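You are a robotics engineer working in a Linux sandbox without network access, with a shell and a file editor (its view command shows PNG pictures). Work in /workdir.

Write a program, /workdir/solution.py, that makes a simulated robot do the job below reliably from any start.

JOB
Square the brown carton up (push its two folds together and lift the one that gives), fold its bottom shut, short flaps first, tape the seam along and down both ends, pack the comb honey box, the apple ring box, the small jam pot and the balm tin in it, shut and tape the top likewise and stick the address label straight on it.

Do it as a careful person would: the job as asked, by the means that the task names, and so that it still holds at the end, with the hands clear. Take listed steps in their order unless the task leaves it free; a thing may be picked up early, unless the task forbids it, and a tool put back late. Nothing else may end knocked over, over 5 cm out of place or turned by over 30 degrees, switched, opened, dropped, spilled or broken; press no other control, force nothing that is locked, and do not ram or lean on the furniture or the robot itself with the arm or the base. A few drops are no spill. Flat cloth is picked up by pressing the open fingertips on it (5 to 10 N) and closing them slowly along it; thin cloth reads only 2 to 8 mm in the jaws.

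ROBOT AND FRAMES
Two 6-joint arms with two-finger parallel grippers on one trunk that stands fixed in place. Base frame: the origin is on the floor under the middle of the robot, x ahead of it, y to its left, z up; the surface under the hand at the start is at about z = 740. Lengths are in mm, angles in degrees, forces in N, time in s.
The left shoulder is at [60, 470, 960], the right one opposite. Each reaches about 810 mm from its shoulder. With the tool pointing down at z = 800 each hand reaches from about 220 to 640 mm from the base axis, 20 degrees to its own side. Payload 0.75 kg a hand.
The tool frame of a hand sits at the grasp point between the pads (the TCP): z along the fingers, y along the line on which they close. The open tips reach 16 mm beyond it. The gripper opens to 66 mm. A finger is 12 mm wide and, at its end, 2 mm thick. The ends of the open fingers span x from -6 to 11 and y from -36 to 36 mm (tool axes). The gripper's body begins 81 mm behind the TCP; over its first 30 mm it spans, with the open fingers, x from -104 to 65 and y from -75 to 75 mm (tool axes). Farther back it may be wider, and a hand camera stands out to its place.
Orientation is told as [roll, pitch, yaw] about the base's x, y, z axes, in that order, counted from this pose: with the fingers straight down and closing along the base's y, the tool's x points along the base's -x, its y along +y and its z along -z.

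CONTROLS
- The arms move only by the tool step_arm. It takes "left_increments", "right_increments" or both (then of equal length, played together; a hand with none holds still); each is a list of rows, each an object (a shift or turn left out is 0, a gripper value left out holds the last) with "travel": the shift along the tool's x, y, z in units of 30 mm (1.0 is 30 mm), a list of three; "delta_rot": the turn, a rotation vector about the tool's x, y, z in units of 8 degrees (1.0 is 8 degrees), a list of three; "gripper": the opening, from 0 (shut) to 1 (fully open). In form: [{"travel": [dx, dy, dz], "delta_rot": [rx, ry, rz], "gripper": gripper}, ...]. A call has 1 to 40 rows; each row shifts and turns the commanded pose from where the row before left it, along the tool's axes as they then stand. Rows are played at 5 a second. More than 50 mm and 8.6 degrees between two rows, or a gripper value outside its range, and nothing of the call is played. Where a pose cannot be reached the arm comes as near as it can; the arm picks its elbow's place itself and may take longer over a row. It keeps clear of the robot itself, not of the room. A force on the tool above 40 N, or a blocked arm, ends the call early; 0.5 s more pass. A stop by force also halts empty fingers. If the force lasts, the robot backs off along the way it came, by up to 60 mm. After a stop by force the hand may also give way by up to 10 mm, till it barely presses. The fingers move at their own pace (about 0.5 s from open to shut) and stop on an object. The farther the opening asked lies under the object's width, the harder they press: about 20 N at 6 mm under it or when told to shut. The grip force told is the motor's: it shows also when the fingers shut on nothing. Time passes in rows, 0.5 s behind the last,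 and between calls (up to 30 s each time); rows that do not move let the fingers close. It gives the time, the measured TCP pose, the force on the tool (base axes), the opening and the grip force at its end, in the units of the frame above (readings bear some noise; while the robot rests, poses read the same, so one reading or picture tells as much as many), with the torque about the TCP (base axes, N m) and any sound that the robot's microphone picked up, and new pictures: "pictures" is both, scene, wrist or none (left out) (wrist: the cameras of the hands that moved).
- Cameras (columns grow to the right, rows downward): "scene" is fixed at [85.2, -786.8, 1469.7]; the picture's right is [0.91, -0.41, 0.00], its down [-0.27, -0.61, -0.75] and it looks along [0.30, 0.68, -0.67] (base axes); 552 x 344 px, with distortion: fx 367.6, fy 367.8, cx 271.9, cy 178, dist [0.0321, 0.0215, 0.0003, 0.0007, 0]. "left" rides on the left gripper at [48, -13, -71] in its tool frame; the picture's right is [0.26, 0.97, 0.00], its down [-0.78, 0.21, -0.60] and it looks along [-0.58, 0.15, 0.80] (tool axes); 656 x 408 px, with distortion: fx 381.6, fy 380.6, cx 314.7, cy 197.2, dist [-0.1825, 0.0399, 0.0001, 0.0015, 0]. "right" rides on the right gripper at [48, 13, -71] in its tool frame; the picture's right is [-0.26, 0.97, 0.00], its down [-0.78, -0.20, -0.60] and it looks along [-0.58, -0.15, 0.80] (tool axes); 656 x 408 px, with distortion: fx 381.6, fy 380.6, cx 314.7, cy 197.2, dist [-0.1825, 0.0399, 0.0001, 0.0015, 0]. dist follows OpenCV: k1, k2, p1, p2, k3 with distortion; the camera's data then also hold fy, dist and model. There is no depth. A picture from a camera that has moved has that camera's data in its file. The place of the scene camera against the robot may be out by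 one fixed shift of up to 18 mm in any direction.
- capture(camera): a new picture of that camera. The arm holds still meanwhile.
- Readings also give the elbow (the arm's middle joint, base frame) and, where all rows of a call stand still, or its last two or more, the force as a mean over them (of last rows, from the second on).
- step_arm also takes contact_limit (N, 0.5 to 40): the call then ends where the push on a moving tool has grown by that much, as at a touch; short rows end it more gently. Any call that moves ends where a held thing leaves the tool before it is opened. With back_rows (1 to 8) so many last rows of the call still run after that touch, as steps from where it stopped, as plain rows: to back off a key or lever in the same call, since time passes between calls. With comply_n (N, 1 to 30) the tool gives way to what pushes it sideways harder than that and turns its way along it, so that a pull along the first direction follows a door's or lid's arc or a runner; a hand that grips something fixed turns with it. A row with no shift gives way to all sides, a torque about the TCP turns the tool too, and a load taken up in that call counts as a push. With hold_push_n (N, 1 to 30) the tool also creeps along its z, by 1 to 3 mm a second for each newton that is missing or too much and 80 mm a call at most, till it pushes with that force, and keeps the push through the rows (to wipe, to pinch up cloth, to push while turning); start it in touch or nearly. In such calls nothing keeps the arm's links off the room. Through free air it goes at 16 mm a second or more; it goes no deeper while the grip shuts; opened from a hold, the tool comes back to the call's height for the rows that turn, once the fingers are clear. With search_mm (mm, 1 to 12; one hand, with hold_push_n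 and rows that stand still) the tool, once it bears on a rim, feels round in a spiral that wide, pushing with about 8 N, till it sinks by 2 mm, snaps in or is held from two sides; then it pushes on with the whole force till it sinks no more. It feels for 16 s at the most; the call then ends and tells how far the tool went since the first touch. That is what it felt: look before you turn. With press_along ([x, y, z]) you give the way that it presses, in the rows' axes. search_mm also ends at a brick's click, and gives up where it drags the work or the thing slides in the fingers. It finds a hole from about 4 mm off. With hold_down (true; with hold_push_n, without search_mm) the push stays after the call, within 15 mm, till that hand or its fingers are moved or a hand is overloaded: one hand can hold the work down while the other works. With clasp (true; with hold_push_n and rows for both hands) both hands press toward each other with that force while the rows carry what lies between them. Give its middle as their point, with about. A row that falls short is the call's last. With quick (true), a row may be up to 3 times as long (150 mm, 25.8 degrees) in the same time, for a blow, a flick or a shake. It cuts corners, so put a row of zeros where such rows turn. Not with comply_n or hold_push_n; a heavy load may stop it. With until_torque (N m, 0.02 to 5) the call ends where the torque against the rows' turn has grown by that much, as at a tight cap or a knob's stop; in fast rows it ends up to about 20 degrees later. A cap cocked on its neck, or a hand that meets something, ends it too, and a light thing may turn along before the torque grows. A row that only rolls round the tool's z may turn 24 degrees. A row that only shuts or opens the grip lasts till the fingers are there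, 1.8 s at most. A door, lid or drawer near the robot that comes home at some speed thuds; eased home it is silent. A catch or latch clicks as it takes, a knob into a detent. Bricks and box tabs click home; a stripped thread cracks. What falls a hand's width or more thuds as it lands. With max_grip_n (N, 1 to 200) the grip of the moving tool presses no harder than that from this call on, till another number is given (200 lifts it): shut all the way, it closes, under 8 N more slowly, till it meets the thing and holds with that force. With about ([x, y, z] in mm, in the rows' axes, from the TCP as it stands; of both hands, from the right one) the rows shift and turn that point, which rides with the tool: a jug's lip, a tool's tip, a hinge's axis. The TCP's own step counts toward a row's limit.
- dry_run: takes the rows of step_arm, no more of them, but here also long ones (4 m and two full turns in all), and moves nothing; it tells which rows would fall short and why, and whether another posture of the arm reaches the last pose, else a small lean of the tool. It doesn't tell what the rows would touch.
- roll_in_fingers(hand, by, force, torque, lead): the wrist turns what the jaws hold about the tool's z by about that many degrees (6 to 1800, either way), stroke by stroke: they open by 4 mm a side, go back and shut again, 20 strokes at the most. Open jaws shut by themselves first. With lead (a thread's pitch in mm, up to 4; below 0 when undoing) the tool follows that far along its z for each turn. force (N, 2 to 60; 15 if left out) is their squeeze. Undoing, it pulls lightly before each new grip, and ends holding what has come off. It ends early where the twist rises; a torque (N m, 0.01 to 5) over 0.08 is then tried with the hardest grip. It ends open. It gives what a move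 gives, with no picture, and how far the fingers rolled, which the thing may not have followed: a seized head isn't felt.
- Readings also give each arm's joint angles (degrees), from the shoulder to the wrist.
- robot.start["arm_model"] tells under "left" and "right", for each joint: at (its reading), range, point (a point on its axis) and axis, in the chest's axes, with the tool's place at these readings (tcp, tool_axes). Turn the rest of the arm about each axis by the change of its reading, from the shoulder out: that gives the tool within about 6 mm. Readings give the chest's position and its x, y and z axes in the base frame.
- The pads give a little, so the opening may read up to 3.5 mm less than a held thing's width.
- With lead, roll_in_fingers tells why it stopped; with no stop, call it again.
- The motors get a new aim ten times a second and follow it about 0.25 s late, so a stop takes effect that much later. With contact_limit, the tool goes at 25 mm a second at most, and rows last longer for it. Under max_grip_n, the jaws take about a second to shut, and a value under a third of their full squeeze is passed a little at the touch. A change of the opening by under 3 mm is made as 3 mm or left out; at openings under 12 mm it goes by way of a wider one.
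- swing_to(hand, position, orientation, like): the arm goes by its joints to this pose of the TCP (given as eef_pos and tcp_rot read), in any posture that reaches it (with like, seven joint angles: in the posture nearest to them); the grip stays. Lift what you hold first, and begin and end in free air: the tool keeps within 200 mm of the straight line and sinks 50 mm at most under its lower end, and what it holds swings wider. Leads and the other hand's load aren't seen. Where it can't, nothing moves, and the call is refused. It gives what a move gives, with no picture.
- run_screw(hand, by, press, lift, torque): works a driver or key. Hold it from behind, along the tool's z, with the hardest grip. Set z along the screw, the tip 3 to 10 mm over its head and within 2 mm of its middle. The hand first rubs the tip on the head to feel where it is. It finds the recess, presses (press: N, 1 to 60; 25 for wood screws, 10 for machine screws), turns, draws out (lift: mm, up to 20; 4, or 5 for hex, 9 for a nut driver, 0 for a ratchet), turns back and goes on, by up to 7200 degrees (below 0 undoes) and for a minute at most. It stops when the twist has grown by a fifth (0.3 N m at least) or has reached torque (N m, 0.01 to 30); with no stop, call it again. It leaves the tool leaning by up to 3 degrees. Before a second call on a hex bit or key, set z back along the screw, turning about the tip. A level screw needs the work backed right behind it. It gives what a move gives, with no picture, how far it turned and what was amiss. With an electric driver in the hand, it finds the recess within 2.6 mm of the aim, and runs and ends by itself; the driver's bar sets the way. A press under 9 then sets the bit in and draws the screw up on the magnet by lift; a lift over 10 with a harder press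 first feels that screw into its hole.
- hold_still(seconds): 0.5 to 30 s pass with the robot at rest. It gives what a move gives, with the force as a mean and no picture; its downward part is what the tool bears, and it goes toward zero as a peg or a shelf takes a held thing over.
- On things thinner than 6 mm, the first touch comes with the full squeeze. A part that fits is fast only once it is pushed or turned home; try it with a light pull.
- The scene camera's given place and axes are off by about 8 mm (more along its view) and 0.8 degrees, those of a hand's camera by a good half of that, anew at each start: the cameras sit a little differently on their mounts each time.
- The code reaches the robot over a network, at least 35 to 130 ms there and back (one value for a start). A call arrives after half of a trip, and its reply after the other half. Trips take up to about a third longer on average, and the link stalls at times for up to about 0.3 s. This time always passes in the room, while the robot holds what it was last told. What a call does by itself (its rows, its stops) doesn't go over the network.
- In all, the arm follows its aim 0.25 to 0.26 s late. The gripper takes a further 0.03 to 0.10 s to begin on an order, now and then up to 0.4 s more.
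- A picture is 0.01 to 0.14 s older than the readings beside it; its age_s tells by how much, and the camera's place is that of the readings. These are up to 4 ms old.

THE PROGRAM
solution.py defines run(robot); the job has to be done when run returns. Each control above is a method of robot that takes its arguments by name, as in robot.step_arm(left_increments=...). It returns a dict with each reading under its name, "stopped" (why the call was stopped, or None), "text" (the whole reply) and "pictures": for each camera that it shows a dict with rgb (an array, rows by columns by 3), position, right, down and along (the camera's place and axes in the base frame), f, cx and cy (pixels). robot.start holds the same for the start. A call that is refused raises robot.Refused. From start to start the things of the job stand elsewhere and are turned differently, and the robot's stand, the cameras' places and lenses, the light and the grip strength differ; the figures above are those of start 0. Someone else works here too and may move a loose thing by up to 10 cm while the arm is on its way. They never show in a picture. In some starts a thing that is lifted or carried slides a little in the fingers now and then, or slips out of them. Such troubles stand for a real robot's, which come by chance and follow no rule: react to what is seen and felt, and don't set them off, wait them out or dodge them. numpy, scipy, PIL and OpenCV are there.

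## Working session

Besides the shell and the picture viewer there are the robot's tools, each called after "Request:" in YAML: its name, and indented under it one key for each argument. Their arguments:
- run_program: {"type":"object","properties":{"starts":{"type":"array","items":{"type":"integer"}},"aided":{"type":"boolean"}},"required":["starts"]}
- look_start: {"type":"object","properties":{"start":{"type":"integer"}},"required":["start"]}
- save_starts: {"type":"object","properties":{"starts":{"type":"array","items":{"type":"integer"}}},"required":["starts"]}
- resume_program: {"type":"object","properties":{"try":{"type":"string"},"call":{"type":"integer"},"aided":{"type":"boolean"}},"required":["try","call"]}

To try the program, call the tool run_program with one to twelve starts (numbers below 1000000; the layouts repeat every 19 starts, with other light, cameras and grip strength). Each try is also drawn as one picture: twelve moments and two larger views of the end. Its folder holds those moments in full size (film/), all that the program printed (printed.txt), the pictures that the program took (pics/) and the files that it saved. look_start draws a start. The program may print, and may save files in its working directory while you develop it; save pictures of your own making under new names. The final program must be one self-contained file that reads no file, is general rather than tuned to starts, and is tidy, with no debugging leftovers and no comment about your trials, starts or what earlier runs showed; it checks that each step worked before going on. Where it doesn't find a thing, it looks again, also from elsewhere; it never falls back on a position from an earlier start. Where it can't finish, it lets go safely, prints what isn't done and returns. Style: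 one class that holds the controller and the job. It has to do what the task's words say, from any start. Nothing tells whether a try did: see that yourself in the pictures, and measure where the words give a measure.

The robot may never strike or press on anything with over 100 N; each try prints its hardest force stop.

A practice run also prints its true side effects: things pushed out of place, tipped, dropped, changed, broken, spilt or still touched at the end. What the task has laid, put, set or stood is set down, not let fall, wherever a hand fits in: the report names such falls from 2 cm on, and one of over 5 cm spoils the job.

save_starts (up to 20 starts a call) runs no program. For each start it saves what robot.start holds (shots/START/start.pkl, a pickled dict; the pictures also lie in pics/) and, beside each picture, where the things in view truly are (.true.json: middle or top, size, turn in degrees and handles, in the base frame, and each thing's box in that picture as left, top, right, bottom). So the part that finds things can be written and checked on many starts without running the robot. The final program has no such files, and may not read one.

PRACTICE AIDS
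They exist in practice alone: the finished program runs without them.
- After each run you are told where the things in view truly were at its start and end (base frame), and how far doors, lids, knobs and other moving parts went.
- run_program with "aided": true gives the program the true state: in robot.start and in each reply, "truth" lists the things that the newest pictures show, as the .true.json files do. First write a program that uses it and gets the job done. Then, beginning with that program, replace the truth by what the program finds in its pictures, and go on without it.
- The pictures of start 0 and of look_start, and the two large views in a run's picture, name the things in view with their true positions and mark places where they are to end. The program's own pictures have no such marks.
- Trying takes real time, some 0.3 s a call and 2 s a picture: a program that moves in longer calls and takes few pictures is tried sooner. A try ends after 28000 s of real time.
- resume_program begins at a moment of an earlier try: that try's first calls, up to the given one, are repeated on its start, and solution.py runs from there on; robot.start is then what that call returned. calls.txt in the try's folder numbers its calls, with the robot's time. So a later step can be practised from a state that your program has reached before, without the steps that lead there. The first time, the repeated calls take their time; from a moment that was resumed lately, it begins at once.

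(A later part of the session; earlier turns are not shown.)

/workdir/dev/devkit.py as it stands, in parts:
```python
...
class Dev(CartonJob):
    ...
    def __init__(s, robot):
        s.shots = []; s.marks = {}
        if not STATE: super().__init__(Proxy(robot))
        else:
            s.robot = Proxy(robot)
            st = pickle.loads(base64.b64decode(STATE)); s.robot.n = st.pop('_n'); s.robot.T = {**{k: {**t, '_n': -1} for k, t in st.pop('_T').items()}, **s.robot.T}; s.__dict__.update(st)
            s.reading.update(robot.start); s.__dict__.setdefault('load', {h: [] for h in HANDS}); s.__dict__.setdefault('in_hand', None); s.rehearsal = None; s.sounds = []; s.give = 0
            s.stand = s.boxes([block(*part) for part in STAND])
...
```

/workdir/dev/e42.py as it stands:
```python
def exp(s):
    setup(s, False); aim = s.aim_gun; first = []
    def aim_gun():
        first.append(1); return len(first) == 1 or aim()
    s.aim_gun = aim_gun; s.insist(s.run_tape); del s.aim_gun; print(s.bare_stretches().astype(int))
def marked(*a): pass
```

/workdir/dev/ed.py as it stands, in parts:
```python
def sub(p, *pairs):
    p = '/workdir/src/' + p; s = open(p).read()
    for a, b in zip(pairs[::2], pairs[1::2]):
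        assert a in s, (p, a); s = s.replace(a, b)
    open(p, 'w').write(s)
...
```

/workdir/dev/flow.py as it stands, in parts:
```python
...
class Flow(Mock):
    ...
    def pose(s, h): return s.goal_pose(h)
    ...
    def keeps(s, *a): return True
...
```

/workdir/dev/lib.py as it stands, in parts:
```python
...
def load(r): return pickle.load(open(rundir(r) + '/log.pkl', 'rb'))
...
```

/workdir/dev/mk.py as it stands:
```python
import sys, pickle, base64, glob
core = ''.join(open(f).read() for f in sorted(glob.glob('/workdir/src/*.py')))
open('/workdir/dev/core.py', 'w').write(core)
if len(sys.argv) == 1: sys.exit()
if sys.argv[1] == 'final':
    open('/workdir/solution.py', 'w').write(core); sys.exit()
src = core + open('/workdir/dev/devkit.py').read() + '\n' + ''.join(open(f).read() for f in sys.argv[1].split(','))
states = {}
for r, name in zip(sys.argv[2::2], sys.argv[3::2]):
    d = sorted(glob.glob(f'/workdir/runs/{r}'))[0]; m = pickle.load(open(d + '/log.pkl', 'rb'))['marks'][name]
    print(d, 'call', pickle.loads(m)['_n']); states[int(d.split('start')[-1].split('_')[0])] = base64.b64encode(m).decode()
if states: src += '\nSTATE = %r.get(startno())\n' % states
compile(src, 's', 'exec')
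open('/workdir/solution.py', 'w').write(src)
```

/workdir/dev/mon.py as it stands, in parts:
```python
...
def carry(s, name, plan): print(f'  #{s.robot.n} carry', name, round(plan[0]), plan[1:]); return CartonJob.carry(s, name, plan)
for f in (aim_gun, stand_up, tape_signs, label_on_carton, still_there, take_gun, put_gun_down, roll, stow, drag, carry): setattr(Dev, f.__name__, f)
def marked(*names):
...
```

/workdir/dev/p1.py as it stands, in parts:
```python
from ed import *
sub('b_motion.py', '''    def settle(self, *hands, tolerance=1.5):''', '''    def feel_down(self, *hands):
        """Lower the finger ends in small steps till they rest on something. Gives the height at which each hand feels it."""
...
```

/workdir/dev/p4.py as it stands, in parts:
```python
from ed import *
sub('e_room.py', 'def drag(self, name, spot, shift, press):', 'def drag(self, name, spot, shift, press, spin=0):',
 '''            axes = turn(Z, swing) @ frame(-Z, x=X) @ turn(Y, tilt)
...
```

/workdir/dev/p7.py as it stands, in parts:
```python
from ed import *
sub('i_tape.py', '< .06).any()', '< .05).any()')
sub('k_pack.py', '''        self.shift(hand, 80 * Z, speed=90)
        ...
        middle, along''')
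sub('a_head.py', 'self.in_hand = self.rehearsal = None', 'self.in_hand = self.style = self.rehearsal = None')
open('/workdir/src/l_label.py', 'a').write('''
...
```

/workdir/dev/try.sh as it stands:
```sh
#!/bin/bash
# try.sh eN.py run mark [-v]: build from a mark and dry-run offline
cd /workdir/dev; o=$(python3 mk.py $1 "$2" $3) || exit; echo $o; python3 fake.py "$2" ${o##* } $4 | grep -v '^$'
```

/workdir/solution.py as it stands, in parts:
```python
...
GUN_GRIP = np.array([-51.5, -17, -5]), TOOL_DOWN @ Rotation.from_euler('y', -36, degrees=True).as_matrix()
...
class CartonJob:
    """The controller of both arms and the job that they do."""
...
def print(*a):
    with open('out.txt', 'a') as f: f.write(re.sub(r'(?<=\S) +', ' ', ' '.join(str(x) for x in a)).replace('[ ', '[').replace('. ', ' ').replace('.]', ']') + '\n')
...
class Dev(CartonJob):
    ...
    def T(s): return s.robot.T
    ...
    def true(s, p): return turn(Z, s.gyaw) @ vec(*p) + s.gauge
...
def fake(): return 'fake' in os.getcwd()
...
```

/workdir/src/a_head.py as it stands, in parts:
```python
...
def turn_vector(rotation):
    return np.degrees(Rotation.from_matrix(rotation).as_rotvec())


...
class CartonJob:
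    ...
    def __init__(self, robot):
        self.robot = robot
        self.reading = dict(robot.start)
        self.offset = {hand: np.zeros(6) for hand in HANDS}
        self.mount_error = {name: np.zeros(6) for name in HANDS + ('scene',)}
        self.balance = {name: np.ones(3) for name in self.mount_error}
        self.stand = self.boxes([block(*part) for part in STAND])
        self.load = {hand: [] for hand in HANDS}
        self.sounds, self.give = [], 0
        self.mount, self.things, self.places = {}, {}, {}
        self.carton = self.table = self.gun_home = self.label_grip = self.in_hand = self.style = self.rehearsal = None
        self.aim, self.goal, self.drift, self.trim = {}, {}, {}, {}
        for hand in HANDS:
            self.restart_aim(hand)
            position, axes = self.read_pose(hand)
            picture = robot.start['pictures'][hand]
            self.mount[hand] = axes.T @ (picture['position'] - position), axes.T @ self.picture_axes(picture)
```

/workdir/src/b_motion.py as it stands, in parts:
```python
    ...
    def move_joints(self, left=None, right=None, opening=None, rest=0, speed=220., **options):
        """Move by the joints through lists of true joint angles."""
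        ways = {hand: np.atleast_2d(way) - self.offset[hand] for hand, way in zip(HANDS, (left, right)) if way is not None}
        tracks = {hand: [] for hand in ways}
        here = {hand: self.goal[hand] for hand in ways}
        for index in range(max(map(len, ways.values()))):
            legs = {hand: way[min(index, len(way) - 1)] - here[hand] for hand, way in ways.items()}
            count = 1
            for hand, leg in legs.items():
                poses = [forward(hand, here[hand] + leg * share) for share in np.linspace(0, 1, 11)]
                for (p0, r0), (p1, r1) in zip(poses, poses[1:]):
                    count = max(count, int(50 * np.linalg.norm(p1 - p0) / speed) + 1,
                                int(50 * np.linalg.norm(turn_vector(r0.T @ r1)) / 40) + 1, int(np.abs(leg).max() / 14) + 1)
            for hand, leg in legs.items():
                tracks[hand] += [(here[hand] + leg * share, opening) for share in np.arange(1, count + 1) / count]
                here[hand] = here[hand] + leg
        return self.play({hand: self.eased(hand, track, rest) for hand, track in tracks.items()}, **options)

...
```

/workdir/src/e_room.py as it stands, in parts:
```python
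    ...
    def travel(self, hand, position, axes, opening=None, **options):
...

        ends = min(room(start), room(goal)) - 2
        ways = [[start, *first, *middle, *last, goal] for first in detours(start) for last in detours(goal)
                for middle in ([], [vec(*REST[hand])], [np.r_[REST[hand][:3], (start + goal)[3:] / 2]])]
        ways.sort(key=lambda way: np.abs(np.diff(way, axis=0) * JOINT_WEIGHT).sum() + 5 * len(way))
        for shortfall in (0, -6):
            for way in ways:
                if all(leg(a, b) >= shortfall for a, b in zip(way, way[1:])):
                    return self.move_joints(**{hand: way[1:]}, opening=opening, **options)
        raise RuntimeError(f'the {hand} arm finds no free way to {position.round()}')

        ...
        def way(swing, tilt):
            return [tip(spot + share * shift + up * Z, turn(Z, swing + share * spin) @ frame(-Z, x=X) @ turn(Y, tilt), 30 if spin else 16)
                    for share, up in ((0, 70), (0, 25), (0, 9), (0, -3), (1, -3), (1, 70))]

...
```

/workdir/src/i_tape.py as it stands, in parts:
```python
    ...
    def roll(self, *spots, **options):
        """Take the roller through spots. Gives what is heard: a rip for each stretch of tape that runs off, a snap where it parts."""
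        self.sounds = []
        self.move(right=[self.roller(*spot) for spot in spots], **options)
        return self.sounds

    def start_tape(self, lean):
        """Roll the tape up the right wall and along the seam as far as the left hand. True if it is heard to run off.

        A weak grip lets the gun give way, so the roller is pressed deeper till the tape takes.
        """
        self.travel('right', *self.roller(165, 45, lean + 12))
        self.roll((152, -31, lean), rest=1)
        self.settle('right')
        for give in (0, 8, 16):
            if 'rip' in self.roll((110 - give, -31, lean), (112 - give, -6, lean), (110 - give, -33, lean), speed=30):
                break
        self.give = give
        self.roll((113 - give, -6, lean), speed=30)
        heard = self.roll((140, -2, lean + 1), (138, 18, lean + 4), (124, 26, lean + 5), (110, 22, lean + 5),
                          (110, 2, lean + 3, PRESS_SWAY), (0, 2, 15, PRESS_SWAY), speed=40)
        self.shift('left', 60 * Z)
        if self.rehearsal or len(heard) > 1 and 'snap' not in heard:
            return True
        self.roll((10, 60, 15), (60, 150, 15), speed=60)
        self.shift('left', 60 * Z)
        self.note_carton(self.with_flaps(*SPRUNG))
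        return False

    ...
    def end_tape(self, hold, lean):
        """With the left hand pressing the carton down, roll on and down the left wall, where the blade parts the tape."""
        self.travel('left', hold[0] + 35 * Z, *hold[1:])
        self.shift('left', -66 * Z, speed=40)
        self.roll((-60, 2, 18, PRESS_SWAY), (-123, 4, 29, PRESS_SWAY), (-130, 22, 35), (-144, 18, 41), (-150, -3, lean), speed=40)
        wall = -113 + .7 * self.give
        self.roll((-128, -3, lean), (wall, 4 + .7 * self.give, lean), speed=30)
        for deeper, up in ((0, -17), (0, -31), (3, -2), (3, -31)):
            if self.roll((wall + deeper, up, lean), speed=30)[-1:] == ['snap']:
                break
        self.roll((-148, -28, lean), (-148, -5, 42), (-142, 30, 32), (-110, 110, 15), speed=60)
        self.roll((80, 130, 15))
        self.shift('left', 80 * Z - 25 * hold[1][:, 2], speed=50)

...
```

```bash
cd /workdir/dev && cat > x.py <<'E'
from ed import *
sub('i_tape.py', "        self.give = give\n", "",
'''        wall = -113 + .7 * self.give
        self.roll((-128, -3, lean), (wall, 4 + .7 * self.give, lean), speed=30)
        for deeper, up in ((0, -17), (0, -31), (3, -2), (3, -31)):
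            if self.roll((wall + deeper, up, lean), speed=30)[-1:] == ['snap']:
''', '''        self.roll((-128, -3, lean), (-113, 6, lean), speed=30)
        for spot in ((-113, -19), (-113, -31), (-108, 0), (-108, -31)):
            if self.roll((*spot, lean), speed=30)[-1:] == ['snap']:
''')
sub('b_motion.py', "self.sounds, self.give = [], 0", "self.sounds = []") if 'self.give' in open('/workdir/src/b_motion.py').read() else sub('a_head.py', "self.sounds, self.give = [], 0", "self.sounds = []")
sub('e_room.py', "return self.move_joints(**{hand: way[1:]}, opening=opening, **options)", "return self.move_joints(**{hand: way[1:]}, opening=opening, speed=130 if self.load[hand] else 220, **options)")
sub('b_motion.py', "int(50 * np.linalg.norm(turn_vector(r0.T @ r1)) / 40) + 1", "int(50 * np.linalg.norm(turn_vector(r0.T @ r1)) / 40) + 1")
E
python3 x.py; sed -i 's/; s.give = 0//' devkit.py; grep -n "travel(.*speed" ../src/*.py; grep -n "give\b" ../src/*.py | grep -v '"""'; ls ../runs/069_start42/c18*; rm -f ../v/m.png; python3 mont.py ../v/m.png 2 1.0 ../runs/069_start42/c18[2356]*.png
```

```text
../src/f_open.py:7:        The folds only give when the fingertips' edges bear on the creases themselves, so the table's height is felt first.
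../src/i_tape.py:147:        A weak grip lets the gun give way, so the roller is pressed deeper till the tape takes.
../src/i_tape.py:152:        for give in (0, 8, 16):
../src/i_tape.py:153:            if 'rip' in self.roll((110 - give, -31, lean), (112 - give, -6, lean), (110 - give, -33, lean), speed=30):
../src/i_tape.py:155:        self.roll((113 - give, -6, lean), speed=30)
../runs/069_start42/c182_left.png
../runs/069_start42/c183_right.png
../runs/069_start42/c184_scene.png
../runs/069_start42/c185_left.png
../runs/069_start42/c186_right.png
```

View /workdir/v/m.png

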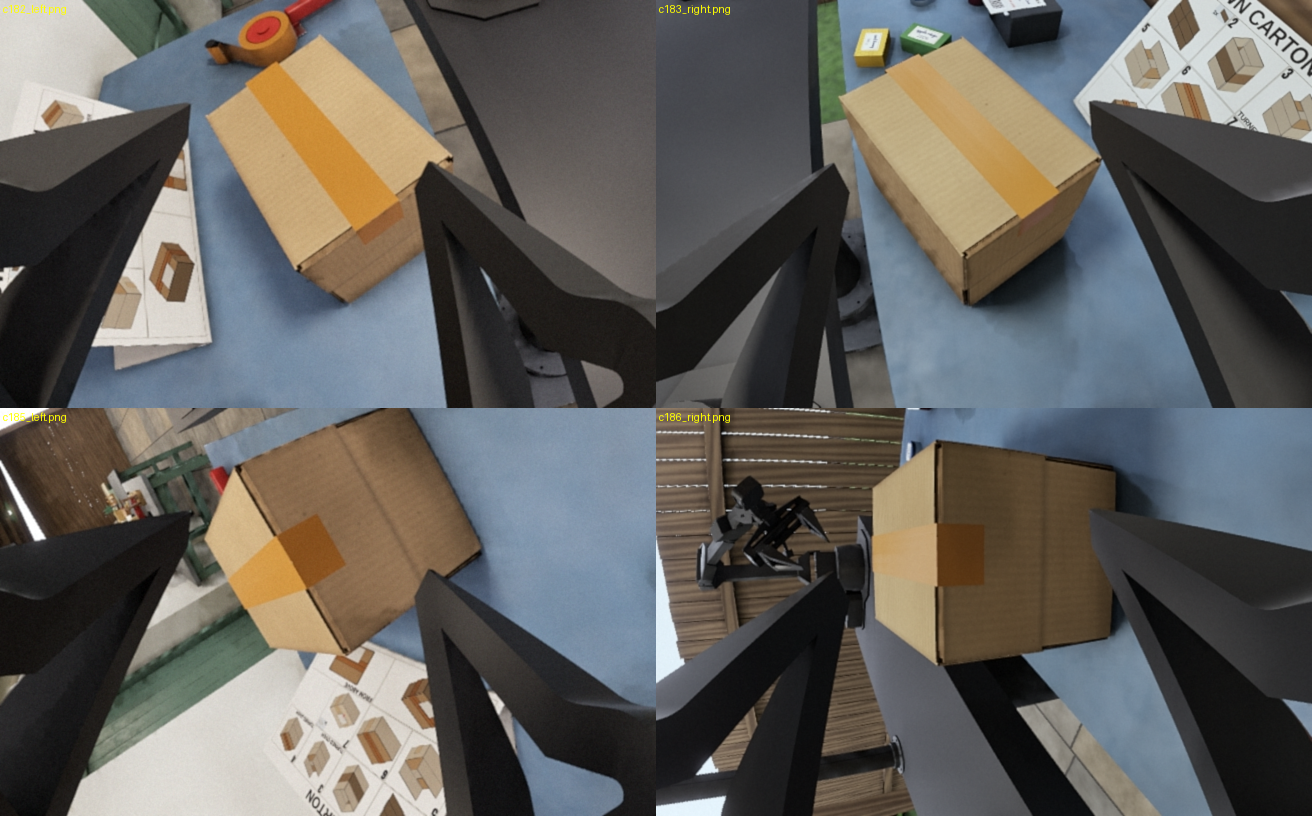

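```bash
cd /workdir/dev && python3 - <<'E'
s = open('mon.py').read()
s = s.replace("for f in (aim_gun,", '''def keeps(s, hand, name):
    if name == 'tape gun' and not fake() and s.T['red tape gun']['_n'] == s.robot.n and s.pose('right')[0][2] < 900:
        t = s.T['red tape gun']; p, R = s.pose('right'); G = R @ GUN_GRIP[1].T; print('  keeps', *[(GUN_GRIP[0] + (s.true(x) - p) @ G).round() for x in (t['centre'], t['handles'][0])])
    r = CartonJob.keeps(s, hand, name)
    if not r: print(f'  #{s.robot.n} LOST', name)
    return r
for f in (keeps, aim_gun,''')
open('mon.py', 'w').write(s)
E
./try.sh mon.py,e42.py 064_start42 aim_gun2 | tail -2; N=3 python3 flow.py 0 14; python3 mk.py mon.py,e33.py; tail -3 ../solution.py
```

```text
  tape 100 100 100 100 100 100 100 100 100 100 100 100 100 100 100 100
[0 0 0 0 0 0 0 0 0 0 0 0 0 0 0 0]
0: nudge 13s
14: slide[ 380 -660    5] drag:carton[45.  0.  0.][-8.] nudge 36s
    Dev.feel_down = lambda s, *h: [TABLE] * len(h)
def exp(s):
    setup(s, False); steps(s); s.let_go()
```

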